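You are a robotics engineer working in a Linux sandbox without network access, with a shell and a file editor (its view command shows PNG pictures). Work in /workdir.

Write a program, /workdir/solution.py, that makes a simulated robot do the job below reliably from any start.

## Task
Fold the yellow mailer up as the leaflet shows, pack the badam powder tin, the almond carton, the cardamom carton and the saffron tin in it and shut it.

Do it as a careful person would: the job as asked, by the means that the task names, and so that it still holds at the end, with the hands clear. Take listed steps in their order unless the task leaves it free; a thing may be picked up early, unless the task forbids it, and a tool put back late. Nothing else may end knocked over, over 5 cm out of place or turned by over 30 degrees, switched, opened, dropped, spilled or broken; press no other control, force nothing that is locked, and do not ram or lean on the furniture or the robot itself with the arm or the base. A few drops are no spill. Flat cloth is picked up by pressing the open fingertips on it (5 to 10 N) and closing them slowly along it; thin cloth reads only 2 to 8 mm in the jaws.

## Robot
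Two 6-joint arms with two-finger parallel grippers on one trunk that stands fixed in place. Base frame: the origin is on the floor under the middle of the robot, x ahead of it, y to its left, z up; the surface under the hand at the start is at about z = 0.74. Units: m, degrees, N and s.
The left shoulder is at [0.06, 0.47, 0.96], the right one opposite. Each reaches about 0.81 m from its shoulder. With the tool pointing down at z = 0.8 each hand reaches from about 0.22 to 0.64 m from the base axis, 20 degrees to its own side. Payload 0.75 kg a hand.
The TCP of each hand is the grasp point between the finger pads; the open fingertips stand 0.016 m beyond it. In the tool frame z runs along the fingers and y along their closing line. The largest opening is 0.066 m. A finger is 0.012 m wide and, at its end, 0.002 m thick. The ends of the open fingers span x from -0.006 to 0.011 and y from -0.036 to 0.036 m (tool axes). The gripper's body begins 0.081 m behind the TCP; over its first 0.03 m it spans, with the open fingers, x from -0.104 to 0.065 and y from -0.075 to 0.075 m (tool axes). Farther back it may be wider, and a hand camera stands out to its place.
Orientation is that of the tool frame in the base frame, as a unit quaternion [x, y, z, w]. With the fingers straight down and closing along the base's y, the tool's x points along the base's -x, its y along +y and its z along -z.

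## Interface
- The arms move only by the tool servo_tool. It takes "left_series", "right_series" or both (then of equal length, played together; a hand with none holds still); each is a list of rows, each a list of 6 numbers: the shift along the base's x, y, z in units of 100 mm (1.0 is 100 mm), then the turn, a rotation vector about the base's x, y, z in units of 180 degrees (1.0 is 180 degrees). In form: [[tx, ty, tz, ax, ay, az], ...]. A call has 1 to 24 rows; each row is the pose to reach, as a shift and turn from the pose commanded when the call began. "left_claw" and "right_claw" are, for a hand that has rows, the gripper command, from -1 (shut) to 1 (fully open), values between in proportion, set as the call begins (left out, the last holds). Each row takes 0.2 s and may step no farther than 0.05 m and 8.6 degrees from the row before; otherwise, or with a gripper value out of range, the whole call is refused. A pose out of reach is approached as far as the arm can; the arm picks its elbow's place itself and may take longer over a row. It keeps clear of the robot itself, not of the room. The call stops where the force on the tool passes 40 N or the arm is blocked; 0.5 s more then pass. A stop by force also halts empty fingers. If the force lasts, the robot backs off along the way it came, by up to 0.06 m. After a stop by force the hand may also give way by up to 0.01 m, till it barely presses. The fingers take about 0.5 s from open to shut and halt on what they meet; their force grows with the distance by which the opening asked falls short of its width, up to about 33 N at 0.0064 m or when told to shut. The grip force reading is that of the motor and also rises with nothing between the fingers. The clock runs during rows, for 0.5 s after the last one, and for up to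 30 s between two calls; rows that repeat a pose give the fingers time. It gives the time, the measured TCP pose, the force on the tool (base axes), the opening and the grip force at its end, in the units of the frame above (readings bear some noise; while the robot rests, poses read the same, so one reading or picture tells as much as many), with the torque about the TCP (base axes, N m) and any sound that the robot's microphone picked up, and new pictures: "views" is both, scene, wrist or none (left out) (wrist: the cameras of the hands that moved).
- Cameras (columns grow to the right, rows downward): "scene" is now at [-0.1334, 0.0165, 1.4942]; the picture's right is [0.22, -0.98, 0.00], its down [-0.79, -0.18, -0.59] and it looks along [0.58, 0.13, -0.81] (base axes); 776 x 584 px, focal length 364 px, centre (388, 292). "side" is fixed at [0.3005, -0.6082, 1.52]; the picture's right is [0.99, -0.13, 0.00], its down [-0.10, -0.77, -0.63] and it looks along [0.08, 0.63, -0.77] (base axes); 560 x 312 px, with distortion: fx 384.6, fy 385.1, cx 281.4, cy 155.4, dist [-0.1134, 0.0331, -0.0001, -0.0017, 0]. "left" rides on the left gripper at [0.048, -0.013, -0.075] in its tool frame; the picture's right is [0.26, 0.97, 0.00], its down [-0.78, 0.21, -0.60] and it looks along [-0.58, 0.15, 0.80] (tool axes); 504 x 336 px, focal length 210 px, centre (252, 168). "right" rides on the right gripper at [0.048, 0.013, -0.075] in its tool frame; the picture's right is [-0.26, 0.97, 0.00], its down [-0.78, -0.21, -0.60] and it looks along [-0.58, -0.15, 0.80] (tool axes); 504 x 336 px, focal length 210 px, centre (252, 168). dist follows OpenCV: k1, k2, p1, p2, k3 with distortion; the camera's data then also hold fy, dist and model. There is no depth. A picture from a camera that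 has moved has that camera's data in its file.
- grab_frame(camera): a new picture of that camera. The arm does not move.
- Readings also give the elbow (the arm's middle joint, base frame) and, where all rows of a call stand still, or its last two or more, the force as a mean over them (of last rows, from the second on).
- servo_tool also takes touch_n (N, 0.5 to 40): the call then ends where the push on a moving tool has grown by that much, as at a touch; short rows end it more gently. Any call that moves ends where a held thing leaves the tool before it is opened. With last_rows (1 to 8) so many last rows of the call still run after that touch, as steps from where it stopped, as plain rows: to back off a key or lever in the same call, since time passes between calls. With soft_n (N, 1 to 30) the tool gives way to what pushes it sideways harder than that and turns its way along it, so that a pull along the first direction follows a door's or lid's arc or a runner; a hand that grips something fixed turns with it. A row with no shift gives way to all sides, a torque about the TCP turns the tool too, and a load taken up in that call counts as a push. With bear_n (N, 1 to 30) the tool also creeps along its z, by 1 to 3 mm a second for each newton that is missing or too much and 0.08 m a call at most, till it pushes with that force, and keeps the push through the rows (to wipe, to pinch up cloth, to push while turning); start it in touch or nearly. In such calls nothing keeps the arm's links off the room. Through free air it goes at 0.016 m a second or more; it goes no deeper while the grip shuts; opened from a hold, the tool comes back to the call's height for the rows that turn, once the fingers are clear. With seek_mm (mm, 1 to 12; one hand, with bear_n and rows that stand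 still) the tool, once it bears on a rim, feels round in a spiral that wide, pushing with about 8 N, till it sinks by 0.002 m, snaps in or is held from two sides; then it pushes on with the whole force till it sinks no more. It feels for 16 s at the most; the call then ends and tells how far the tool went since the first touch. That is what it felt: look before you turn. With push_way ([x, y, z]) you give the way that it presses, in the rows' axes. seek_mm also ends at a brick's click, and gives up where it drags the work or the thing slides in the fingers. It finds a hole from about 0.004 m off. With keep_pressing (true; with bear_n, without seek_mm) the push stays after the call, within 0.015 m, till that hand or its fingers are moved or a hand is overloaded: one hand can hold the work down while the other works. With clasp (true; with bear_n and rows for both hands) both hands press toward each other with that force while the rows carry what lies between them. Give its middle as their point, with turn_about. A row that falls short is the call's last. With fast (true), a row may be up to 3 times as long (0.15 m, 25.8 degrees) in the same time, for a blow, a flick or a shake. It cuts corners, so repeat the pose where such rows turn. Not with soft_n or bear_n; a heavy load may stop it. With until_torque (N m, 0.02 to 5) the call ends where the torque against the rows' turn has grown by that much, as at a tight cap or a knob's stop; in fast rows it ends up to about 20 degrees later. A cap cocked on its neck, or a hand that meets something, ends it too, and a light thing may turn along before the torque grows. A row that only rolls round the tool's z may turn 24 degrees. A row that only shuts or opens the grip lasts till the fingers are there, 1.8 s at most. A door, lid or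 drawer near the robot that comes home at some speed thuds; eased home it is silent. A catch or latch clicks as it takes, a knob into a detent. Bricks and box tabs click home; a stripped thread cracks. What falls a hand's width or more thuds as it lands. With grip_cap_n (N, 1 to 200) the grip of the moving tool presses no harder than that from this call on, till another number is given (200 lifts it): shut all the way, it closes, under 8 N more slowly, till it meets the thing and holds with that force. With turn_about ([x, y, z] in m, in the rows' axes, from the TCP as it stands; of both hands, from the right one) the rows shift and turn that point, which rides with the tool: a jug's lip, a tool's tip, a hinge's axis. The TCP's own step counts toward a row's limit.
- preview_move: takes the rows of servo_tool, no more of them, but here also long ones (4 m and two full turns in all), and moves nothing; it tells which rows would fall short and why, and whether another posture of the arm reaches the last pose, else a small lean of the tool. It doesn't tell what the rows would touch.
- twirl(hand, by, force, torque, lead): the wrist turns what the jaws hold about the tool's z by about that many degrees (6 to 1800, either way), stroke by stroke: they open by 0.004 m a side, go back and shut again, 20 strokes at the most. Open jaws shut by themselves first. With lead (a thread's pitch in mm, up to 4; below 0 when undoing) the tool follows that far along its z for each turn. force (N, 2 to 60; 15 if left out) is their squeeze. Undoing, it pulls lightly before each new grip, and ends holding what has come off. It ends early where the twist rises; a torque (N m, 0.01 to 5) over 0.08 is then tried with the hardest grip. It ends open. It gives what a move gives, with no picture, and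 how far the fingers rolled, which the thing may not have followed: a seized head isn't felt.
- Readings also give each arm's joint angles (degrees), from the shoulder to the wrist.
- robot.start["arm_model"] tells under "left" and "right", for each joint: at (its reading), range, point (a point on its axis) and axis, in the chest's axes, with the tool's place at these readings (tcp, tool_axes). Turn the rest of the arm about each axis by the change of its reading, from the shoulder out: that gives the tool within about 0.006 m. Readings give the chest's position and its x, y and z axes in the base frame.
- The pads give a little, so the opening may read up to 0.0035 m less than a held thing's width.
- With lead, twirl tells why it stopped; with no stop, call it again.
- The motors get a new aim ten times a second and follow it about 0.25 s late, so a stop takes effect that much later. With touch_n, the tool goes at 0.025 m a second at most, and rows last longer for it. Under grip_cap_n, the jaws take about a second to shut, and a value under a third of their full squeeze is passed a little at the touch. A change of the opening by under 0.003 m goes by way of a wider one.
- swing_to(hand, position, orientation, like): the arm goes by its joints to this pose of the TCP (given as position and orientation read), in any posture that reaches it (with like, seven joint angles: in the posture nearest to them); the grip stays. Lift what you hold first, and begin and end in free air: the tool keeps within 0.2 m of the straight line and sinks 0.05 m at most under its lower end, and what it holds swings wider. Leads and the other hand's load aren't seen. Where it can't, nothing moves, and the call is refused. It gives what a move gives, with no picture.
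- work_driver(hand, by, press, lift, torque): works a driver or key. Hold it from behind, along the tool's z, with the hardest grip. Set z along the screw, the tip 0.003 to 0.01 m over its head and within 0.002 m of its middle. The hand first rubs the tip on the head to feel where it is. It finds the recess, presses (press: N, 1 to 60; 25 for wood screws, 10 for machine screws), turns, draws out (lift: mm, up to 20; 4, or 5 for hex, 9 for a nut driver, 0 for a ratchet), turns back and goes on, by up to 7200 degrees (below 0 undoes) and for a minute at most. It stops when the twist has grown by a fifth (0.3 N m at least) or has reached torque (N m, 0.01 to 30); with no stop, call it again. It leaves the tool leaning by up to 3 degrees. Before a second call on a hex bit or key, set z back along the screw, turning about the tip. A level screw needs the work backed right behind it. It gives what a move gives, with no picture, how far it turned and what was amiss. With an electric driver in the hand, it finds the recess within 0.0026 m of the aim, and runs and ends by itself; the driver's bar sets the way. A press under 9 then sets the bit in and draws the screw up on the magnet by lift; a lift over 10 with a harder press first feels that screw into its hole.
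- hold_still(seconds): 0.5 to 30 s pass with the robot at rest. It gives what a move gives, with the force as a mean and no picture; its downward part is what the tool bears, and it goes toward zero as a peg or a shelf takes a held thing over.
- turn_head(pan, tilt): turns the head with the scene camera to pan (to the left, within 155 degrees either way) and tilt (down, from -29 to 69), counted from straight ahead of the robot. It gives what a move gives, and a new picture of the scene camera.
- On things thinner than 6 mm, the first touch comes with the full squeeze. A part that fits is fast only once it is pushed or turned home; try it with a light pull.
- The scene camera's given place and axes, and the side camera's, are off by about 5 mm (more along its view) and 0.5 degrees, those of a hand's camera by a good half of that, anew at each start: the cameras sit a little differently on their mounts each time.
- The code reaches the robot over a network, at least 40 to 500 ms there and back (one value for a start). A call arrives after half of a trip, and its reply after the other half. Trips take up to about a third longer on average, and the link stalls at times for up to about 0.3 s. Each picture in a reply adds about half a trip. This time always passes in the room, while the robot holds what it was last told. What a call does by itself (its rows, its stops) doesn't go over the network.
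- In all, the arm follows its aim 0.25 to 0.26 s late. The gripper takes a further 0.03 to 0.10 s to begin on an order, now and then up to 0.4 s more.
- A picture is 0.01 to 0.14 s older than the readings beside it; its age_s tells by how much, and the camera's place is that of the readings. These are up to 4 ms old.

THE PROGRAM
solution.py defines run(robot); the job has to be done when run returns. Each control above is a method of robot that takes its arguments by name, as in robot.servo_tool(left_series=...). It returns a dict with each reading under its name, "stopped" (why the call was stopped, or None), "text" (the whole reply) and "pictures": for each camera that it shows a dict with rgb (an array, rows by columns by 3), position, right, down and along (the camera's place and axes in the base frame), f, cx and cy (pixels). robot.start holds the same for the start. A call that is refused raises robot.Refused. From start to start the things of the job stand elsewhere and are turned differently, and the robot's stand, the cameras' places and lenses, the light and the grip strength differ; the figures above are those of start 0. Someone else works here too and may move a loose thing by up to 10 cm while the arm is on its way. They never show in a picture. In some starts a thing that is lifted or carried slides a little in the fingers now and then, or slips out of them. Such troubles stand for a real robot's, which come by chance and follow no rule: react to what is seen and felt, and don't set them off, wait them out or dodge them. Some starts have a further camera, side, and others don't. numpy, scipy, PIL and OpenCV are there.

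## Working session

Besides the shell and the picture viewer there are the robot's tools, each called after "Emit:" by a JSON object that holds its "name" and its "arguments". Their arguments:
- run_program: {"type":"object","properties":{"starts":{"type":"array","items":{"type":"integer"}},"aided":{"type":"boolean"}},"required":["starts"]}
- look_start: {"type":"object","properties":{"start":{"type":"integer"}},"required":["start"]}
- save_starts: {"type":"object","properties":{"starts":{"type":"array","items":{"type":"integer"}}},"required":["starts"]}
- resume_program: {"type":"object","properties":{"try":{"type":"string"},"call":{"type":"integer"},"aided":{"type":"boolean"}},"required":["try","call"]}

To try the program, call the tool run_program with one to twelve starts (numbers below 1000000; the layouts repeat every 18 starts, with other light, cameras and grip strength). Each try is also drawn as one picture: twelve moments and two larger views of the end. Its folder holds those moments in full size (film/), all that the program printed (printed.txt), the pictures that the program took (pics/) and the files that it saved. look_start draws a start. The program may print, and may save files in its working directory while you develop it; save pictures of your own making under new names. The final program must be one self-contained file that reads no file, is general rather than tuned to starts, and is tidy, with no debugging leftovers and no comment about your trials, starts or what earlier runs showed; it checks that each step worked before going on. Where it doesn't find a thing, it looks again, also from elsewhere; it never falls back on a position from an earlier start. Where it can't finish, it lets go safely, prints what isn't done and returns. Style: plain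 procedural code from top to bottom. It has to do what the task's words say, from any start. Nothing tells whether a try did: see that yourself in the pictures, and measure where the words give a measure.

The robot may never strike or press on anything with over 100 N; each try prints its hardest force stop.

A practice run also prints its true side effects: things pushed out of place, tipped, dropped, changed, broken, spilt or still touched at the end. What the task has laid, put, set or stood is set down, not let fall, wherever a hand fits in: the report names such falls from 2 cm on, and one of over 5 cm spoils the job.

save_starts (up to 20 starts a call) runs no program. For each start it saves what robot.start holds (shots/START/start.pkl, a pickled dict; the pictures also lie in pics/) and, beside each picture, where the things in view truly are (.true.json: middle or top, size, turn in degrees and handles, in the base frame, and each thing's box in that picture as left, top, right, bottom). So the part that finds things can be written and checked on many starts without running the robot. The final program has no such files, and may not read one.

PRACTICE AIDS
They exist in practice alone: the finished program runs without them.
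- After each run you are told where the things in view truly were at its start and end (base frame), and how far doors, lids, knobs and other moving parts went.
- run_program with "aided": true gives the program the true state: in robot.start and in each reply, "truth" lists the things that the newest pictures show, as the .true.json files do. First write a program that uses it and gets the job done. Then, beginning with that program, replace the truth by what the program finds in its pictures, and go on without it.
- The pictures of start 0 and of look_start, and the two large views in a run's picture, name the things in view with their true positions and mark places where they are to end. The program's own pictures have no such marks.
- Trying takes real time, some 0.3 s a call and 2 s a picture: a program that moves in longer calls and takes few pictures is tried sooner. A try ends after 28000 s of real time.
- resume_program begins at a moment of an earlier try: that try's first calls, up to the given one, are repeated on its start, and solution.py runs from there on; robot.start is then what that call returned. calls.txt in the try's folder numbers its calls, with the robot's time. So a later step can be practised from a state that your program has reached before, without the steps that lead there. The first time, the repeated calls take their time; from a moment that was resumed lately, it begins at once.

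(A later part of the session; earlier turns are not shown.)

```bash
cd /workdir && sed -n 980,1450p solution.py
```

```text
        poses.append(pose())
    box.update(first)
    return np.array(poses)


def slide_blank(goal):
    """Slide the blank over the table under both hands' fingertips, and make up for what the arms lag."""
    flat = box['back wall'] < 10
    spots = {hand: (15 + 1.5 * s * box['yaw'], 130, 3.5, 0, -8, -90) if flat else (-14, 90, 4, 7, -20, -90) for hand, s in SIDE.items()}
    paths = {hand: poses_on_way(goal, lambda: on(hand, *spots[hand])) for hand in SIDE}
    press({hand: paths[hand][0] for hand in SIDE}, 6)
    for path in paths.values():
        way = (path[-1] - path[0])[:2]
        path += (6 + 4 * max(-way[0], 0) / (np.linalg.norm(way) + 1)) * PUSH
    move(paths, step=4, swing=2)
    box.update(zip(PLACE, goal))
    move({hand: paths[hand][-1] + (paths[hand][-1] - read_pose(hand)) * [1, 1, 0, 0, 0, 0, 0] for hand in SIDE}, step=3)
    move({hand: np.r_[read_pose(hand)[:2], paths[hand][-1][2:6], 0] for hand in SIDE}, step=5)
    rise(SIDE, 90)


def slide_by_front_wall(goal):
    hold_front_wall('right')
    move({'right': poses_on_way(goal, lambda: by_front_wall('right', box['front wall'])) + 2 * UP}, step=8, swing=2)
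    box.update(zip(PLACE, goal))
    move({'right': by_front_wall('right', box['front wall'])})
    let_go('right', 50, 30)
    rise(SIDE, 120)


def at_edge(hand, name, edge, out, height, lean=10):
    return behind(name, np.add(edge, [0, SIDE[hand] * out]), {}, lean, 0, 48, -height)


def curl(hand, name, edge):
    """Press a fingertip against a flat side panel's edge and lift it by friction till the card keeps a bend."""
    def path(*steps):
        return {hand: [at_edge(hand, name, edge, *step) for step in steps]}

    move(path((6, 90), (6, 8)), grip={hand: 48})
    move(path((5, -0.5), (-9, -0.5)), step=3)
    move(path((-10, 10), (-12, 20), (-16, 30, 15), (-19, 37, 20)), step=3)
    move(path((8, 30, 28)), step=15)


def slip_under(hand, name, edge):
    def path(*steps):
        return {hand: [at_edge(hand, name, edge, *step, 32) for step in steps]}

    move(path((9, 50), (9, 8)), grip={hand: 48})
    move(path((7, 2), (-12, 2), (-17, 26)), step=3)


def ear_edge(hand, end):
    return 96 * PANELS[end + ' wall'][2][0], 166.2 * SIDE[hand]


def curl_ear(hand, end):
    other = OTHER[hand]
    press({other: on(other, ear_edge(hand, end)[0], 50, CARD, 0, -20, -90)})
    curl(hand, f'{hand} {end} ear', ear_edge(hand, end))
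    rise(SIDE, 90)


def swing_by_ear(hand, end, holder, slant, steps):
    """Swing the front or back wall up by its ear, through steps of the wall's and the ear's angle."""
    wall, ear = f'{end} wall', f'{hand} {end} ear'

    def by_ear(angle, bend):
        return holding(ear, np.multiply(ear_edge(hand, end), [1.04, 0.85]), {wall: angle, ear: bend}, slant, angle)

    press({OTHER[hand]: at(*holder)})
    slip_under(hand, ear, ear_edge(hand, end))
    move({hand: by_ear(0, 42)}, step=4)
    pinch({hand: by_ear(0, 42)}, ear)
    move({hand: [by_ear(*step) for step in steps]}, step=4, swing=3, dwell=10)
    let_go(hand, 80)
    rise(SIDE, 100)


def fold_front_wall():
    """Push the front wall far over with a fingertip while the other hand holds the base down and draws against the push."""
    wall = 'front wall'

    def pushing(angle):
        lean, sideways = np.interp(angle, [25, 45, 110], [25, 30, 15]), np.interp(angle, [30, 90], [0, -20])
        return behind(wall, (np.interp(angle, [60, 90], [-117, -122]), 35), {wall: angle}, lean, -90, 24, 0, (0, sideways))

    press({'right': at(40, -20, 5, 3, 33, 90)}, 12)
    under = [behind(wall, (u, 35), {}, 22, -90, 24, -height) for u, height in ((-134, 70), (-134, 25), (-130, 4), (-119, 5))]
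    move({'left': under[:2]}, grip={'left': 24})
    move({'left': under[2:]}, step=3)
    move({'left': [pushing(angle) for angle in np.linspace(25, 90, 5)]}, step=5, grip={'left': 24})
    braced = at(32, -20, 5, 3, 33, 90) + 12 * PUSH
    move({'left': [pushing(angle) for angle in np.linspace(90, 154, 6)], 'right': braced}, step=2)
    ask('hold_still', seconds=10)
    move({'left': [pushing(angle) for angle in np.linspace(154, 85, 6)]}, step=10)
    rise(SIDE, 100)


def fold_back_wall():
    """Lead the back wall far over by the lid's wing while the other hand holds the side flap down."""
    wing = 'right lid wing'

    def by_wing(angle):
        bend = np.interp(angle, [90, 140], [0, -9])
        return holding(wing, (222, -128), {'back wall': angle, 'lid': bend, wing: bend}, 15, angle - 180)

    first = box['back wall']
    press({'left': at(-30, 195, 5, 0, -35, -90)})
    move({'right': [drawn_back(by_wing(first), 55) + 10 * UP, drawn_back(by_wing(first), 45)]}, grip={'right': 50})
    pinch({'right': by_wing(first)}, wing)
    move({'right': [by_wing(angle) for angle in np.linspace(first, 159, 16)]}, step=10, swing=4)
    ask('hold_still', seconds=20)
    move({'right': [by_wing(angle) for angle in np.linspace(157, 88, 8)]}, step=15, swing=5)
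    let_go('right')
    rise(SIDE, 100)


def ear_push(hand, end, angle):
    """The pose that puts the shut fingertips behind an ear at this angle, the hand clear of the lid's wing and the goods."""
    if end == 'front':
        along, slope = -96, (8, -20, 90)
    else:
        courses = [-10, -10, 5, 26], [-41, -43, -47, -42], [110, 110, 92, 90]
        along, slope = 99, [np.interp(angle, [-35, 0, 50, 110], course) for course in courses]
    ear = f'{hand} {end} ear'
    u, v, w = spot(ear, np.array([along, SIDE[hand] * 151, -2]), {end + ' wall': 81, ear: angle})
    return on(hand, u, abs(v), w, *slope)


def fold_ear(hand, end):
    """Push an ear well past square while the other hand holds the base and keeps the wall from leaning in."""
    press({OTHER[hand]: on(OTHER[hand], -41, 55, CARD, 7, -12, 90) if end == 'front' else on(OTHER[hand], 4, 55, CARD, 0, -12, 90)})
    first = ear_push(hand, end, np.clip(1.3 * box[f'{hand} {end} ear'] - 18, -58, -35))
    move({hand: [turned(hand, first), first + on(hand, 0, 45, 60) - at(0, 0, 0), first]}, grip={hand: 0})
    move({hand: [ear_push(hand, end, angle) for angle in np.linspace(-10, 40, 3)]}, step=6)
    move({hand: [ear_push(hand, end, angle) for angle in np.linspace(40, 132, 6)]}, step=6)
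    ask('hold_still', seconds=10)
    last = ear_push(hand, end, 70)
    move({hand: [ear_push(hand, end, 100), last, drawn_back(last, 80), on(hand, 0, 230, 110, 0, -20, 90)]}, step=15)
    rise(SIDE, 110)


def side_angles(hand, *angles):
    return dict(zip((hand + ' outer wall', hand + ' wall top', hand + ' inner wall'), angles))


def side_lift(hand, angle):
    angles = side_angles(hand, angle, angle / 2, angle / 2)
    lean, lean_u = np.interp(angle, [30, 70], [32, 20]), np.interp(angle, [20, 70], [0, 20])
    return behind(hand + ' inner wall', (-angle / 5, 227 * SIDE[hand]), angles, lean, 0, 48, 0, (lean_u, 0))


def astride(hand, height, width):
    return on(hand, -22, 110.5 - width / 2, height, 17)


def tilted(pose, hand, angle):
    """Where a pose that rides on the mailer is when the mailer is rolled up over the edge of this hand's side flap."""
    pivot, R = on(hand, 0, 238, 0)[:3], turn(-rz(box['yaw'])[:, 0] * SIDE[hand] * angle)
    return pose_of(pivot + R @ (pose[:3] - pivot), R @ axes_of(pose), pose[5])


def hold_back_wall(hand):
    """Pinch the lid at its root from the side, and keep the back wall upright and the mailer in place by it."""
    def by_lid(angle):
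        return holding('lid', (142, 84 * SIDE[hand]), {'back wall': angle}, 75 * SIDE[hand], -90 * SIDE[hand])

    first = by_lid(box['back wall'])
    move({hand: [turned(hand, first), drawn_back(first, 100) + 20 * UP, drawn_back(first, 75)]}, grip={hand: 45})
    pinch({hand: first}, 'lid')
    move({hand: [first + 7 * PUSH, by_lid(89) + 7 * PUSH]}, step=3, swing=2.5)


def raise_side(hand):
    """Tilt the mailer so that a finger gets under the side flap, and swing the flap up."""
    other, flap, edge = OTHER[hand], hand + ' inner wall', (-10, 238.3 * SIDE[hand])
    level, beside = by_front_wall(other, box['front wall']), [at_edge(hand, flap, edge, 12, height, 32) for height in (60, 8)]
    hold_front_wall(other)
    move({hand: [turned(hand, beside[0]), *beside]}, grip={hand: 48})
    move({other: tilted(level, other, 5)}, step=4)
    move({hand: [at_edge(hand, flap, edge, out, 3, 32) for out in (8, -9)]}, step=4)
    move({other: [level, level + 6 * PUSH]}, step=4, swing=2.5)
    move({hand: at_edge(hand, flap, edge, -17, 26, 32)}, step=4)
    move({hand: [side_lift(hand, angle) for angle in np.linspace(14, 76, 8)]}, step=8)
    move({hand: [side_lift(hand, angle) for angle in (70, 55, 40)] + [drawn_back(side_lift(hand, 40), 50)]}, step=15)
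    move({other: by_front_wall(other, 91) + 6 * PUSH}, step=3, swing=2.5)
    box['front wall'] = 87
    let_go(other, 50, 30)
    rise(SIDE, 120)


def roll_side(hand):
    """Push the wall up with the outer finger while the inner one leads the inner wall over the ears and down inside."""
    path = [on(hand, -32, v, w, 10, -lean) for v, w, lean in (
        (265, 140, 14), (255, 85, 30), (225, 66, 38), (155, 68, 50), (124, 66, 52), (102, 65, 38), (84, 56, 26))]
    move({hand: path[:3]}, grip={hand: 62})
    move({hand: path[3:]}, step=8, swing=4)
    move({hand: on(hand, -25, 86.5, 45, 15, -5)}, step=5, grip={hand: 50})
    for height, width in ((43, 42), (29, 37), (19, 34), (14, 28)):
        move({hand: astride(hand, height, width)}, step=5, grip={hand: width})


def seat_tabs(hand, clicks):
    """Squeeze the wall till the tabs are over their slots, and stroke it down with a light grip till they click."""
    for attempt in range(4):
        move({hand: astride(hand, 15, 12)}, step=5, dwell=3, grip={hand: 0})
        if opening(hand) < 11:
            break
        move({hand: astride(hand, 13, opening(hand))}, grip={hand: opening(hand) + 6})
    pose = astride(hand, 32, 12)
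    move({hand: astride(hand, 15, 12)}, grip={hand: 15})
    move({hand: pose}, step=5)
    for squeeze in (200, 2):
        move({hand: pose}, dwell=2, grip={hand: 0}, squeeze=squeeze)
    for depth in range(6, 27, 4):
        if now['clicks'] < clicks:
            move({hand: pose - depth * UP}, step=2)
    move({hand: read_pose(hand)}, step=5, grip={hand: 30})
    move({hand: drawn_back(pose, 70)})


def press_wall(hand):
    """Press a rolled wall's tabs all the way home."""
    top = on(hand, -12, 103.5, 66, 17, 0, 60)
    move({hand: [turned(hand, top), top + 60 * UP, top + 8 * UP]}, grip={hand: 0})
    move({hand: [top, top + 12 * PUSH]}, step=4, swing=2.5)
    rise([hand], 120)


# Shutting the lid

TUCKED = ('tuck flap', 'left lid wing', 'right lid wing')


def by_flap(angle):
    return holding('tuck flap', (285, 64), {'back wall': 87, 'tuck flap': angle}, 57, 90 - 0.9 * angle)


def by_wing(hand, lid, angle):
    wing, s = hand + ' lid wing', SIDE[hand]
    return holding(wing, (213, 138 * s), {'back wall': 87, 'lid': lid, wing: angle}, -51 * s, s * (angle - 90))


def astride_crease(lid, flap, down_flap):
    """The pose of open fingers with the near tip this far down the tuck flap and the far tip on the lid."""
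    angles = {'back wall': 88, 'lid': lid, 'tuck flap': flap}
    near = spot('tuck flap', np.array([259 + down_flap, 35, 0]), angles)
    line = spot('lid', np.linspace([180, 35, 0], [259, 35, 0], 200), angles)
    far = line[abs(np.linalg.norm(line - near, axis=1) - 58).argmin()]
    return at(*(near + far) / 2, np.degrees(np.arcsin((far - near)[2] / 58)), np.interp(lid, [42, 60], [-20, -5]), -90)


def on_wall_top(hand, u, v):
    return on(hand, u, v, 66, 6, -42, 0)


def crease_flap():
    """Fold the tuck flap past square while the other hand holds the mailer down."""
    press({'right': on_wall_top('right', -8, 101)}, 12)
    move({'left': [turned('left', by_flap(0)), drawn_back(by_flap(0), 130), drawn_back(by_flap(0), 50)]}, grip={'left': 50})
    pinch({'left': by_flap(0)}, 'tuck flap')
    move({'left': [by_flap(angle) for angle in np.linspace(0, 122, 9)]}, step=10, swing=5)
    ask('hold_still', seconds=10)
    move({'left': [by_flap(angle) for angle in np.linspace(122, 66, 4)]}, step=10, swing=5)
    let_go('left', 80, 30)
    rise(['right'], 150)


def leave_wing(hand):
    pose = arm[hand]['pose']
    move({hand: pose}, grip={hand: 16})
    move({hand: [drawn_back(pose, 35), on(hand, -60, 170, 140, 55, -5, -20)]}, step=15)


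def straddle_lid(lid):
    pose = astride_crease(lid, max(box['tuck flap'], 68), 35)
    move({'left': [on('left', -20, 170, 220, 0, -20, -90), pose + at(0, 25, 50) - at(0, 0, 0), pose + 15 * UP]}, grip={'left': 58})
    move({'left': pose + 2 * PUSH}, step=4)


def tuck_wings():
    """Fold both wings square, lead them into the mailer with the lid, and leave the left hand holding the lid there."""
    lid, bent = box['lid'], {hand: np.clip(1.6 * box[hand + ' lid wing'], 0, 88) for hand in SIDE}
    first = {hand: by_wing(hand, lid, a) for hand, a in bent.items()}
    move({hand: [on(hand, 0, 230, 200, a / 3, a / 3 - 30, a - 90), drawn_back(first[hand], 60)] for hand, a in bent.items()},
         grip={hand: 40 + a / 3 for hand, a in bent.items()})
    pinch(first, 'lid wing')
    move({hand: [by_wing(hand, lid, angle) for angle in np.linspace(bent[hand], 92, 8)] for hand in SIDE}, step=8, swing=4)
    move({hand: [by_wing(hand, angle, 92) for angle in np.linspace(lid, 43, 6)] for hand in SIDE}, step=8, swing=4)
    leave_wing('left')
    straddle_lid(43)
    leave_wing('right')
    move({'right': on('right', -20, 215, 130, 5, -5, 0)})


def shut_lid():
    """Bring the lid down with its flap bent under so that it goes in behind the front wall, and press it home."""
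    if box['lid'] < 40:
        slide_to(FAR)
        tuck_wings()
    else:
        straddle_lid(box['lid'])
    press({'right': on_wall_top('right', 22, 107)}, 14)
    for step in ((48, 85, 38), (53, 110, 40), (62, 116, 40), (73, 112, 38), (81, 94, 19), (87, 60, 9)):
        if step[0] > box['lid']:
            move({'left': astride_crease(*step) + 4 * PUSH}, step=5, swing=3)
    rise(['left'], 110, grip={'left': 58})
    press({'left': at(-45, 0, 66, 0, -25, -90)}, 12)
    ask('hold_still', seconds=15)
    if read_pose('left')[2] < TABLE + 68:
        locked.add('lid')
    rise(SIDE, 150)


def look_at_lid():
    """Measure the lid, its flap and its wings; those that show nowhere outside of the mailer are tucked in."""
    cameras = three_views()
    box.update({'back wall': 88, 'tuck flap': 80, 'left lid wing': 85, 'right lid wing': 85})
    for reaches in ((16, 10, 6), (6, 4, 3)):
        box['lid'] = max(range(91, -4, -3), key=lambda angle: coverage(cameras, dict(box, lid=angle)) + angle / 2)
        fit_mailer(cameras, reaches)
    for name in ('lid', *TUCKED):
        box[name] = max(range(91, -4, -2), key=lambda angle: coverage(cameras, {**box, name: angle}) + angle / 2)


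# The job

def recover():
    """Set down what is carried, let go and draw both hands clear."""
    now['stumbled'] = True
    for hand in SIDE:
        if arm[hand]['loaded']:
            arm[hand]['loaded'], pose = False, arm[hand]['pose']
            with suppress(Failed):
                move({hand: pose + UP * (TABLE + 10 - pose[2])}, step=4)
        for back, up in ((0, 0), (40, 0), (0, 120)):
            pose = drawn_back(arm[hand]['pose'] * (1 - PUSH), back)
            with suppress(Failed):
                move({hand: pose + UP * max(TABLE + up - pose[2], 0)},
                     step=12, grip={hand: min(opening(hand) + 14, 66)} if back == up else None)
    with suppress(Failed):
        rise(SIDE, 120)


def achieve(complaint, action, observe, done, tries=4):
    """Act and look till the result is there."""
    for attempt in range(tries):
        if done():
            return
        for step in (action, observe):
            try:
                step()
            except Failed:
                recover()
    if not done():
        raise Failed(complaint)


def slide_to(goal):
    """Bring the mailer close to this place if it is well off it or a step has gone wrong."""
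    def within(*limits):
        return (abs(np.array([box[key] for key in PLACE]) - goal) < limits).all()

    slide = slide_by_front_wall if box['front wall'] > 72 else slide_blank
    if now.pop('stumbled', False) or not within(16, 14, 5):
        with suppress(Failed):
            achieve('the mailer is off its place', lambda: slide(goal), look, lambda: within(9, 8, 2.5))
        achieve('the mailer does not slide', lambda: slide(goal), look, lambda: within(16, 14, 5))


def fold(place, action, expected, least, tries=4):
    """With the mailer at this place, fold till the first of the expected angles is seen to be at least that."""
    name = next(iter(expected))
    achieve(f'the {name} does not stay up', lambda: (slide_to(place), action()), lambda: look(expected), lambda: box[name] > least, tries)


def make_room():
    """Put aside the goods that are newly found where the folding needs room, the largest first."""
    before = dict(places)
    survey()
    for name in sorted(GOODS, key=lambda name: GOODS[name]['size'], reverse=True):
        if name not in before or np.hypot(*(places[name] - before[name])[:2]) > 10:
            achieve(f'the {name} is in the way', lambda: put_aside(name), survey, lambda: not in_the_way(name), 6)


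def prepare():
    """Find the blank, learn the cameras' and arms' errors from it, and clear the table round it."""
    find_blank()
    calibrate()
    recentre()
    make_room()


def fold_walls():
    """Lift the back and the front wall by an ear each, then fold them so far over that they spring back upright."""
    back_swing = (10, -10, 5, 32, -12, -90), 30, ((20, 40), (40, 32), (60, 20), (80, 5), (102, -9))
    front_swing = (-30, -20, 4, 0, 25, 90), 8, ((18, 42), (38, 44))
    clear = np.add(FAR, [body_margin('left'), 0, 0])
    fold(NEAR, lambda: curl_ear('right', 'back'), {'right back ear': 12}, 4, 8)
    fold(NEAR, lambda: swing_by_ear('right', 'back', *back_swing), {'back wall': 46, 'right back ear': 6}, 30)
    make_room()
    fold(clear, lambda: curl_ear('left', 'front'), {'left front ear': 12}, 4, 8)
    fold(clear, lambda: swing_by_ear('left', 'front', *front_swing), {'front wall': 17, 'left front ear': 21}, 8)
    fold(clear, fold_front_wall, {'front wall': 86, 'left front ear': -10, 'right front ear': -14}, 74, 8)
    fold(MIDWAY, fold_back_wall, {'back wall': 86, 'right back ear': -2, 'left back ear': -5}, 70)


def fold_ears():
    for hand in ('right', 'left'):
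        for end in ('front', 'back'):
            ear = f'{hand} {end} ear'
            fold(FAR, lambda: fold_ear(hand, end), {ear: 81}, 60)
            box[ear] = 82
            locked.add(ear)


def lock_side(hand):
    """Roll a side wall in till both its tabs have clicked and it stands by itself."""
    def roll():
        slide_to(FAR)
        hold_back_wall(OTHER[hand])
        roll_side(hand)
        seat_tabs(hand, clicks)
        let_go(OTHER[hand], 90, 30)
        rise(SIDE, 120)
        look(square)
        if box[hand + ' outer wall'] > 80:
            press_wall(hand)

    square, clicks = side_angles(hand, 90, 90, 90), now['clicks'] + 2
    achieve(f'the {hand} wall does not lock', roll, look, lambda: now['clicks'] >= clicks and box[hand + ' outer wall'] > 80)
    square.update({hand + ' front ear': 90, hand + ' back ear': 90, 'front wall': 87, 'back wall': 86})
    box.update(square)
    locked.update(square)


def fold_sides():
    for hand in SIDE:
        make_room()
        fold(FAR, lambda: raise_side(hand), side_angles(hand, 43, 9, 2), 25)
        lock_side(hand)


def pack_goods():
    for name in GOODS:
        achieve(f'the {name} is not in the mailer', lambda: (slide_to(FAR), survey(), pack(name)),
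                lambda: look_inside(name), lambda: name in packed, 7)


def shut_mailer():
    look()
    fold(FAR, crease_flap, {'tuck flap': 67}, 55)
    achieve('the lid is not shut', shut_lid, look_at_lid,
            lambda: 'lid' in locked and box['lid'] > 86 and min(box[name] for name in TUCKED) > 76)


def run(robot):
    steps = [('making room', prepare), ('raising the front and back walls', fold_walls), ('folding the ears in', fold_ears),
             ('rolling the side walls in', fold_sides), ('packing the goods', pack_goods), ('shutting the lid', shut_mailer)]
    try:
        begin(robot)
        while steps:
            steps[0][1]()
            del steps[0]
        print('The mailer is folded, packed and shut.')
    except Failed as trouble:
        recover()
        print(f'Stopped: {trouble}. Not done:', ', '.join(name for name, step in steps))
```

Emit:
{"name": "run_program", "arguments": {"starts": [810,811,812,814,815,817,123457,271828,555001,777773,90210,64007]}}

```text
start 810: the program ran to its end; ended at 1406 s after 449 calls; force stops 0; side effects: none; picture: runs/103_start810/film.png
truly, at the start (base frame, m): yellow mailer middle [0.304, -0.055, 0.741], turned -75.0 degrees; badam powder tin middle [0.492, 0.294, 0.753], turned -32.0 degrees; yellow mailer inside top [0.308, -0.054, 0.743], turned -75.0 degrees; almond carton middle [0.391, 0.218, 0.75], turned -17.0 degrees; cardamom carton middle [0.569, -0.259, 0.749], turned -138.0 degrees; saffron tin middle [0.49, -0.243, 0.748], turned 14.0 degrees; yellow mailer left back ear middle [0.364, 0.1, 0.741], turned to 0.0 degrees (shut 90.0, open 0.0); yellow mailer left outer wall middle [0.269, 0.081, 0.741], turned to 0.0 degrees (shut 90.0, open 0.0);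 yellow mailer left wall top middle [0.26, 0.115, 0.741], turned to 0.0 degrees (shut 90.0, open 0.0); yellow mailer left inner wall middle [0.252, 0.148, 0.741], turned to 0.0 degrees (shut 90.0, open 0.0); yellow mailer left lid wing middle [0.464, 0.111, 0.741], turned to 0.0 degrees (shut 90.0, open 0.0); yellow mailer back wall middle [0.399, -0.03, 0.741], turned to -0.0 degrees (shut 90.0, open 0.0); yellow mailer right outer wall middle [0.339, -0.19, 0.741], turned to 0.0 degrees (shut 90.0, open 0.0); yellow mailer right wall top middle [0.348, -0.224, 0.741], turned to 0.0 degrees (shut 90.0, open 0.0); yellow mailer right front ear middle [0.244, -0.209, 0.741], turned to -0.0 degrees (shut 90.0, open 0.0); yellow mailer left front ear middle [0.177, 0.052, 0.741], turned to -0.0 degrees (shut 90.0, open 0.0)
truly, at the end (base frame, m): yellow mailer middle [0.428, 0.004, 0.741], turned -89.0 degrees; badam powder tin middle [0.457, -0.048, 0.756], turned -67.0 degrees; yellow mailer inside top [0.432, 0.004, 0.743], turned -89.0 degrees; almond carton middle [0.43, 0.065, 0.753], turned 174.0 degrees; cardamom carton middle [0.426, 0.009, 0.752], turned -180.0 degrees; saffron tin middle [0.396, -0.043, 0.751], turned 75.0 degrees; yellow mailer left wall top middle [0.427, 0.109, 0.804], turned to 92.2 degrees (shut 90.0, open 0.0); yellow mailer right wall top middle [0.429, -0.101, 0.804], turned to 94.3 degrees (shut 90.0, open 0.0); yellow mailer left outer wall middle [0.427, 0.112, 0.773], turned to 89.6 degrees (shut 90.0, open 0.0); yellow mailer right outer wall middle [0.429, -0.105, 0.773], turned to 89.6 degrees (shut 90.0, open 0.0); yellow mailer right lid wing middle [0.43, -0.094, 0.779], turned to 88.4 degrees (shut 90.0, open 0.0);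 yellow mailer left lid wing middle [0.428, 0.101, 0.779], turned to 88.6 degrees (shut 90.0, open 0.0); yellow mailer left front ear middle [0.389, 0.109, 0.773], turned to 89.6 degrees (shut 90.0, open 0.0); yellow mailer left inner wall middle [0.427, 0.105, 0.773], turned to 87.5 degrees (shut 90.0, open 0.0); yellow mailer right inner wall middle [0.429, -0.098, 0.773], turned to 85.6 degrees (shut 90.0, open 0.0); yellow mailer right front ear middle [0.392, -0.102, 0.773], turned to 89.6 degrees (shut 90.0, open 0.0)
truly, parts that move: yellow mailer left back ear turns from 90 (shut) to 0 (open) degrees: 0 at the start, -18.7 to 132 on the way, 89.6 at the end; yellow mailer left outer wall turns from 90 (shut) to 0 (open) degrees: 0 at the start, -2.3 to 93 on the way, 89.6 at the end; yellow mailer left wall top turns from 90 (shut) to 0 (open) degrees: 0 at the start, -0.8 to 99.4 on the way, 92.2 at the end; yellow mailer left inner wall turns from 90 (shut) to 0 (open) degrees: 0 at the start, 0 to 110.1 on the way, 87.5 at the end; yellow mailer left lid wing turns from 90 (shut) to 0 (open) degrees: 0 at the start, -0.1 to 91.4 on the way, 88.6 at the end; yellow mailer back wall turns from 90 (shut) to 0 (open) degrees: -0 at the start, -0 to 100.5 on the way, 86.1 at the end; yellow mailer right outer wall turns from 90 (shut) to 0 (open) degrees: 0 at the start, -3.7 to 90.4 on the way, 89.6 at the end; yellow mailer right wall top turns from 90 (shut) to 0 (open) degrees: 0 at the start, -0.9 to 99.5 on the way, 94.3 at the end
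The mailer is folded, packed and shut.

start 811: the program ran to its end; ended at 1283 s after 444 calls; force stops 0; side effects: none; picture: runs/103_start811/film.png
truly, at the start (base frame, m): yellow mailer middle [0.33, -0.029, 0.741], turned -90.0 degrees; badam powder tin middle [0.447, 0.238, 0.753], turned -17.0 degrees; yellow mailer inside top [0.334, -0.029, 0.743], turned -90.0 degrees; almond carton middle [0.295, 0.334, 0.75], turned -36.0 degrees; cardamom carton middle [0.445, -0.321, 0.749], turned 63.0 degrees; saffron tin middle [0.508, -0.227, 0.748], turned -90.0 degrees; yellow mailer right outer wall middle [0.33, -0.169, 0.741], turned to 0.0 degrees (shut 90.0, open 0.0); yellow mailer left inner wall middle [0.331, 0.18, 0.741], turned to 0.0 degrees (shut 90.0, open 0.0); yellow mailer left wall top middle [0.331, 0.146, 0.741], turned to 0.0 degrees (shut 90.0, open 0.0); yellow mailer right wall top middle [0.33, -0.204, 0.741], turned to 0.0 degrees (shut 90.0, open 0.0); yellow mailer left outer wall middle [0.331, 0.111, 0.741], turned to 0.0 degrees (shut 90.0, open 0.0); yellow mailer right back ear middle [0.427, -0.164, 0.741], turned to 0.0 degrees (shut 90.0, open 0.0); yellow mailer right front ear middle [0.233, -0.164, 0.741], turned to -0.0 degrees (shut 90.0, open 0.0); yellow mailer left back ear middle [0.428, 0.105, 0.741], turned to 0.0 degrees (shut 90.0, open 0.0); yellow mailer right inner wall middle [0.33, -0.238, 0.741], turned to 0.0 degrees (shut 90.0, open 0.0); yellow mailer front wall middle [0.233, -0.029, 0.741], turned to 0.0 degrees (shut 90.0, open 0.0)
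truly, at the end (base frame, m): yellow mailer middle [0.44, 0.001, 0.741], turned -90.0 degrees; badam powder tin middle [0.471, -0.052, 0.756], turned -50.0 degrees; yellow mailer inside top [0.444, 0.001, 0.743], turned -90.0 degrees; almond carton middle [0.442, 0.061, 0.753], turned 178.0 degrees; cardamom carton middle [0.44, 0.005, 0.752], turned 0.0 degrees; saffron tin middle [0.409, -0.046, 0.751], turned -44.0 degrees; yellow mailer left wall top middle [0.44, 0.106, 0.804], turned to 93.0 degrees (shut 90.0, open 0.0); yellow mailer right wall top middle [0.441, -0.105, 0.804], turned to 94.0 degrees (shut 90.0, open 0.0); yellow mailer left outer wall middle [0.44, 0.109, 0.773], turned to 89.6 degrees (shut 90.0, open 0.0); yellow mailer right outer wall middle [0.441, -0.108, 0.773], turned to 89.6 degrees (shut 90.0, open 0.0); yellow mailer left lid wing middle [0.439, 0.098, 0.779], turned to 88.5 degrees (shut 90.0, open 0.0); yellow mailer left front ear middle [0.402, 0.105, 0.772], turned to 89.6 degrees (shut 90.0, open 0.0); yellow mailer left inner wall middle [0.44, 0.102, 0.773], turned to 86.9 degrees (shut 90.0, open 0.0); yellow mailer right front ear middle [0.404, -0.105, 0.772], turned to 89.6 degrees (shut 90.0, open 0.0); yellow mailer right lid wing middle [0.441, -0.097, 0.779], turned to 88.8 degrees (shut 90.0, open 0.0); yellow mailer right inner wall middle [0.441, -0.101, 0.773], turned to 85.6 degrees (shut 90.0, open 0.0)
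truly, parts that move: yellow mailer right outer wall turns from 90 (shut) to 0 (open) degrees: 0 at the start, -2.2 to 90.4 on the way, 89.6 at the end; yellow mailer left inner wall turns from 90 (shut) to 0 (open) degrees: 0 at the start, -0.2 to 109.6 on the way, 86.9 at the end; yellow mailer left wall top turns from 90 (shut) to 0 (open) degrees: 0 at the start, -0.7 to 99.3 on the way, 93 at the end; yellow mailer right wall top turns from 90 (shut) to 0 (open) degrees: 0 at the start, -0.1 to 99.5 on the way, 94 at the end; yellow mailer left outer wall turns from 90 (shut) to 0 (open) degrees: 0 at the start, -9.1 to 93.9 on the way, 89.6 at the end; yellow mailer right back ear turns from 90 (shut) to 0 (open) degrees: 0 at the start, -8 to 131.9 on the way, 89.6 at the end; yellow mailer right front ear turns from 90 (shut) to 0 (open) degrees: -0 at the start, -28.9 to 139.4 on the way, 89.6 at the end; yellow mailer left back ear turns from 90 (shut) to 0 (open) degrees: 0 at the start, -18.8 to 132 on the way, 89.6 at the end
The mailer is folded, packed and shut.

start 812: the program ran to its end; ended at 1284 s after 448 calls; force stops 0; side effects: none; picture: runs/103_start812/film.png
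truly, at the start (base frame, m): yellow mailer middle [0.313, 0.024, 0.741], turned -116.0 degrees; badam powder tin middle [0.323, 0.341, 0.753], turned 56.0 degrees; yellow mailer inside top [0.316, 0.023, 0.743], turned -116.0 degrees; almond carton middle [0.505, 0.246, 0.75], turned -76.0 degrees; cardamom carton middle [0.485, -0.278, 0.749], turned -93.0 degrees; saffron tin middle [0.407, -0.273, 0.748], turned -165.0 degrees; yellow mailer right lid wing middle [0.437, -0.17, 0.741], turned to 0.0 degrees (shut 90.0, open 0.0); yellow mailer right back ear middle [0.341, -0.139, 0.741], turned to 0.0 degrees (shut 90.0, open 0.0); yellow mailer right wall top middle [0.237, -0.133, 0.741], turned to 0.0 degrees (shut 90.0, open 0.0); yellow mailer right outer wall middle [0.252, -0.102, 0.741], turned to 0.0 degrees (shut 90.0, open 0.0); yellow mailer right inner wall middle [0.222, -0.164, 0.741], turned to 0.0 degrees (shut 90.0, open 0.0); yellow mailer lid middle [0.488, -0.061, 0.741], turned to -0.0 degrees (shut 90.0, open 0.0); yellow mailer back wall middle [0.401, -0.019, 0.741], turned to -0.0 degrees (shut 90.0, open 0.0); yellow mailer left outer wall middle [0.374, 0.15, 0.741], turned to 0.0 degrees (shut 90.0, open 0.0); yellow mailer left front ear middle [0.285, 0.188, 0.741], turned to -0.0 degrees (shut 90.0, open 0.0); yellow mailer left wall top middle [0.389, 0.182, 0.741], turned to 0.0 degrees (shut 90.0, open 0.0)
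truly, at the end (base frame, m): yellow mailer middle [0.448, -0.002, 0.741], turned -90.0 degrees; badam powder tin middle [0.477, -0.055, 0.756], turned 3.0 degrees; yellow mailer inside top [0.452, -0.002, 0.743], turned -90.0 degrees; almond carton middle [0.451, 0.057, 0.753], turned -5.0 degrees; cardamom carton middle [0.453, 0.001, 0.752], turned 180.0 degrees; saffron tin middle [0.417, -0.049, 0.751], turned -104.0 degrees; yellow mailer left wall top middle [0.448, 0.103, 0.804], turned to 92.6 degrees (shut 90.0, open 0.0); yellow mailer right wall top middle [0.448, -0.107, 0.804], turned to 93.6 degrees (shut 90.0, open 0.0); yellow mailer left outer wall middle [0.448, 0.107, 0.773], turned to 89.6 degrees (shut 90.0, open 0.0); yellow mailer right outer wall middle [0.448, -0.11, 0.773], turned to 89.6 degrees (shut 90.0, open 0.0); yellow mailer left lid wing middle [0.447, 0.096, 0.779], turned to 88.6 degrees (shut 90.0, open 0.0); yellow mailer left front ear middle [0.41, 0.103, 0.773], turned to 89.6 degrees (shut 90.0, open 0.0); yellow mailer left inner wall middle [0.448, 0.1, 0.773], turned to 87.2 degrees (shut 90.0, open 0.0); yellow mailer right front ear middle [0.41, -0.107, 0.773], turned to 89.6 degrees (shut 90.0, open 0.0); yellow mailer right lid wing middle [0.447, -0.099, 0.779], turned to 88.4 degrees (shut 90.0, open 0.0); yellow mailer right inner wall middle [0.448, -0.103, 0.773], turned to 86.3 degrees (shut 90.0, open 0.0)
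truly, parts that move: yellow mailer right lid wing turns from 90 (shut) to 0 (open) degrees: 0 at the start, -5.5 to 92.5 on the way, 88.4 at the end; yellow mailer right back ear turns from 90 (shut) to 0 (open) degrees: 0 at the start, -7.8 to 130.2 on the way, 89.6 at the end; yellow mailer right wall top turns from 90 (shut) to 0 (open) degrees: 0 at the start, -1 to 99.6 on the way, 93.6 at the end; yellow mailer right outer wall turns from 90 (shut) to 0 (open) degrees: 0 at the start, -3.8 to 90.4 on the way, 89.6 at the end; yellow mailer right inner wall turns from 90 (shut) to 0 (open) degrees: 0 at the start, -0.5 to 110.5 on the way, 86.3 at the end; yellow mailer lid turns from 90 (shut) to 0 (open) degrees: -0 at the start, -0.7 to 90.9 on the way, 90.8 at the end; yellow mailer back wall turns from 90 (shut) to 0 (open) degrees: -0 at the start, -0 to 101.2 on the way, 87 at the end; yellow mailer left outer wall turns from 90 (shut) to 0 (open) degrees: 0 at the start, -3.2 to 93 on the way, 89.6 at the end
The mailer is folded, packed and shut.

start 814: the program ran to its end; ended at 1377 s after 417 calls; force stops 0; side effects: none; picture: runs/103_start814/film.png
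truly, at the start (base frame, m): yellow mailer middle [0.303, 0.01, 0.741], turned -88.0 degrees; badam powder tin middle [0.39, 0.343, 0.753], turned -43.0 degrees; yellow mailer inside top [0.307, 0.011, 0.743], turned -88.0 degrees; almond carton middle [0.543, 0.243, 0.75], turned 58.0 degrees; cardamom carton middle [0.411, -0.322, 0.749], turned 91.0 degrees; saffron tin middle [0.254, -0.285, 0.748], turned 116.0 degrees; yellow mailer right back ear middle [0.404, -0.121, 0.741], turned to 0.0 degrees (shut 90.0, open 0.0); yellow mailer right inner wall middle [0.31, -0.199, 0.741], turned to 0.0 degrees (shut 90.0, open 0.0); yellow mailer right wall top middle [0.309, -0.164, 0.741], turned to 0.0 degrees (shut 90.0, open 0.0); yellow mailer right outer wall middle [0.308, -0.129, 0.741], turned to 0.0 degrees (shut 90.0, open 0.0); yellow mailer right lid wing middle [0.503, -0.103, 0.741], turned to 0.0 degrees (shut 90.0, open 0.0); yellow mailer right front ear middle [0.211, -0.128, 0.741], turned to -0.0 degrees (shut 90.0, open 0.0); yellow mailer back wall middle [0.401, 0.014, 0.741], turned to -0.0 degrees (shut 90.0, open 0.0); yellow mailer left outer wall middle [0.298, 0.15, 0.741], turned to 0.0 degrees (shut 90.0, open 0.0); yellow mailer left wall top middle [0.296, 0.185, 0.741], turned to 0.0 degrees (shut 90.0, open 0.0); yellow mailer left back ear middle [0.394, 0.149, 0.741], turned to 0.0 degrees (shut 90.0, open 0.0)
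truly, at the end (base frame, m): yellow mailer middle [0.436, -0.007, 0.741], turned -90.0 degrees; badam powder tin middle [0.464, -0.061, 0.756], turned -103.0 degrees; almond carton middle [0.44, 0.054, 0.753], turned 173.0 degrees; cardamom carton middle [0.439, -0.003, 0.752], turned 179.0 degrees; saffron tin middle [0.403, -0.055, 0.751], turned -64.0 degrees; yellow mailer left wall top middle [0.437, 0.098, 0.804], turned to 92.3 degrees (shut 90.0, open 0.0); yellow mailer right wall top middle [0.435, -0.112, 0.804], turned to 94.4 degrees (shut 90.0, open 0.0); yellow mailer left outer wall middle [0.437, 0.101, 0.773], turned to 89.6 degrees (shut 90.0, open 0.0); yellow mailer right outer wall middle [0.435, -0.116, 0.773], turned to 89.6 degrees (shut 90.0, open 0.0); yellow mailer left lid wing middle [0.436, 0.09, 0.779], turned to 88.4 degrees (shut 90.0, open 0.0); yellow mailer left front ear middle [0.399, 0.098, 0.773], turned to 89.6 degrees (shut 90.0, open 0.0); yellow mailer left inner wall middle [0.437, 0.095, 0.773], turned to 87.6 degrees (shut 90.0, open 0.0); yellow mailer right front ear middle [0.397, -0.112, 0.773], turned to 89.6 degrees (shut 90.0, open 0.0); yellow mailer right lid wing middle [0.434, -0.105, 0.779], turned to 88.9 degrees (shut 90.0, open 0.0); yellow mailer right inner wall middle [0.435, -0.109, 0.773], turned to 85.1 degrees (shut 90.0, open 0.0); yellow mailer left back ear middle [0.472, 0.098, 0.771], turned to 89.6 degrees (shut 90.0, open 0.0)
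truly, parts that move: yellow mailer right back ear turns from 90 (shut) to 0 (open) degrees: 0 at the start, -7.8 to 131.2 on the way, 89.6 at the end; yellow mailer right inner wall turns from 90 (shut) to 0 (open) degrees: 0 at the start, -0.2 to 106.2 on the way, 85.1 at the end; yellow mailer right wall top turns from 90 (shut) to 0 (open) degrees: 0 at the start, -0.6 to 99.6 on the way, 94.4 at the end; yellow mailer right outer wall turns from 90 (shut) to 0 (open) degrees: 0 at the start, -3.7 to 90.4 on the way, 89.6 at the end; yellow mailer right lid wing turns from 90 (shut) to 0 (open) degrees: 0 at the start, -5.4 to 91.4 on the way, 88.9 at the end; yellow mailer right front ear turns from 90 (shut) to 0 (open) degrees: -0 at the start, -27.9 to 140.5 on the way, 89.6 at the end; yellow mailer back wall turns from 90 (shut) to 0 (open) degrees: -0 at the start, -0 to 101.1 on the way, 86.1 at the end; yellow mailer left outer wall turns from 90 (shut) to 0 (open) degrees: 0 at the start, -2.1 to 93.5 on the way, 89.6 at the end
The mailer is folded, packed and shut.

start 815: the program ran to its end; ended at 1285 s after 435 calls; force stops 0; side effects: none; picture: runs/103_start815/film.png
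truly, at the start (base frame, m): yellow mailer middle [0.323, -0.087, 0.741], turned -120.0 degrees; badam powder tin middle [0.318, 0.184, 0.753], turned -34.0 degrees; yellow mailer inside top [0.326, -0.089, 0.743], turned -120.0 degrees; almond carton middle [0.527, 0.165, 0.75], turned 106.0 degrees; cardamom carton middle [0.382, -0.393, 0.749], turned 106.0 degrees; saffron tin middle [0.623, -0.295, 0.748], turned 113.0 degrees; yellow mailer right lid wing middle [0.433, -0.289, 0.741], turned to 0.0 degrees (shut 90.0, open 0.0); yellow mailer tuck flap middle [0.572, -0.229, 0.741], turned to -0.0 degrees (shut 90.0, open 0.0); yellow mailer lid middle [0.491, -0.183, 0.741], turned to -0.0 degrees (shut 90.0, open 0.0); yellow mailer right back ear middle [0.34, -0.252, 0.741], turned to 0.0 degrees (shut 90.0, open 0.0); yellow mailer left front ear middle [0.306, 0.078, 0.741], turned to -0.0 degrees (shut 90.0, open 0.0); yellow mailer left outer wall middle [0.392, 0.035, 0.741], turned to 0.0 degrees (shut 90.0, open 0.0); yellow mailer left wall top middle [0.409, 0.065, 0.741], turned to 0.0 degrees (shut 90.0, open 0.0); yellow mailer left inner wall middle [0.426, 0.095, 0.741], turned to 0.0 degrees (shut 90.0, open 0.0); yellow mailer back wall middle [0.408, -0.136, 0.741], turned to -0.0 degrees (shut 90.0, open 0.0); yellow mailer front wall middle [0.238, -0.038, 0.741], turned to 0.0 degrees (shut 90.0, open 0.0)
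truly, at the end (base frame, m): yellow mailer middle [0.444, -0.001, 0.741], turned -91.0 degrees; badam powder tin middle [0.476, -0.053, 0.756], turned -89.0 degrees; yellow mailer inside top [0.448, -0.001, 0.743], turned -91.0 degrees; almond carton middle [0.452, 0.06, 0.753], turned -8.0 degrees; saffron tin middle [0.411, -0.046, 0.751], turned 112.0 degrees; yellow mailer left wall top middle [0.446, 0.104, 0.804], turned to 92.9 degrees (shut 90.0, open 0.0); yellow mailer right wall top middle [0.442, -0.106, 0.804], turned to 93.9 degrees (shut 90.0, open 0.0); yellow mailer left outer wall middle [0.447, 0.108, 0.773], turned to 89.6 degrees (shut 90.0, open 0.0); yellow mailer left lid wing middle [0.446, 0.097, 0.779], turned to 88.6 degrees (shut 90.0, open 0.0); yellow mailer left front ear middle [0.409, 0.105, 0.772], turned to 89.6 degrees (shut 90.0, open 0.0); yellow mailer right outer wall middle [0.442, -0.109, 0.773], turned to 89.6 degrees (shut 90.0, open 0.0); yellow mailer left inner wall middle [0.446, 0.101, 0.773], turned to 86.9 degrees (shut 90.0, open 0.0); yellow mailer right front ear middle [0.405, -0.105, 0.772], turned to 89.6 degrees (shut 90.0, open 0.0); yellow mailer right lid wing middle [0.442, -0.098, 0.779], turned to 88.7 degrees (shut 90.0, open 0.0); yellow mailer right inner wall middle [0.442, -0.102, 0.773], turned to 85.8 degrees (shut 90.0, open 0.0); yellow mailer left back ear middle [0.482, 0.104, 0.771], turned to 89.6 degrees (shut 90.0, open 0.0)
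truly, parts that move: yellow mailer right lid wing turns from 90 (shut) to 0 (open) degrees: 0 at the start, -5.2 to 91.7 on the way, 88.7 at the end; yellow mailer tuck flap turns from 90 (shut) to 0 (open) degrees: -0 at the start, -0 to 120.1 on the way, 88.8 at the end; yellow mailer lid turns from 90 (shut) to 0 (open) degrees: -0 at the start, -0.6 to 90.9 on the way, 90.8 at the end; yellow mailer right back ear turns from 90 (shut) to 0 (open) degrees: 0 at the start, -7.8 to 133.8 on the way, 89.6 at the end; yellow mailer left front ear turns from 90 (shut) to 0 (open) degrees: -0 at the start, -27.9 to 139.4 on the way, 89.6 at the end; yellow mailer left outer wall turns from 90 (shut) to 0 (open) degrees: 0 at the start, -2.6 to 93.3 on the way, 89.6 at the end; yellow mailer left wall top turns from 90 (shut) to 0 (open) degrees: 0 at the start, -0.9 to 99.5 on the way, 92.9 at the end; yellow mailer left inner wall turns from 90 (shut) to 0 (open) degrees: 0 at the start, 0 to 110.9 on the way, 86.9 at the end
The mailer is folded, packed and shut.

start 817: the program ran to its end; ended at 1276 s after 448 calls; force stops 0; side effects: none; picture: runs/103_start817/film.png
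truly, at the start (base frame, m): yellow mailer middle [0.313, -0.042, 0.741], turned -104.0 degrees; badam powder tin middle [0.368, 0.327, 0.753], turned 16.0 degrees; yellow mailer inside top [0.317, -0.043, 0.743], turned -104.0 degrees; almond carton middle [0.535, 0.247, 0.75], turned -34.0 degrees; cardamom carton middle [0.494, -0.319, 0.749], turned -54.0 degrees; saffron tin middle [0.28, -0.326, 0.748], turned 71.0 degrees; yellow mailer left inner wall middle [0.363, 0.161, 0.741], turned to 0.0 degrees (shut 90.0, open 0.0); yellow mailer left wall top middle [0.355, 0.128, 0.741], turned to 0.0 degrees (shut 90.0, open 0.0); yellow mailer left outer wall middle [0.347, 0.094, 0.741], turned to 0.0 degrees (shut 90.0, open 0.0); yellow mailer left back ear middle [0.439, 0.066, 0.741], turned to 0.0 degrees (shut 90.0, open 0.0); yellow mailer left front ear middle [0.252, 0.113, 0.741], turned to -0.0 degrees (shut 90.0, open 0.0); yellow mailer left lid wing middle [0.532, 0.028, 0.741], turned to 0.0 degrees (shut 90.0, open 0.0); yellow mailer back wall middle [0.408, -0.065, 0.741], turned to -0.0 degrees (shut 90.0, open 0.0); yellow mailer front wall middle [0.218, -0.018, 0.741], turned to 0.0 degrees (shut 90.0, open 0.0); yellow mailer right outer wall middle [0.279, -0.177, 0.741], turned to 0.0 degrees (shut 90.0, open 0.0); yellow mailer right front ear middle [0.187, -0.149, 0.741], turned to -0.0 degrees (shut 90.0, open 0.0)
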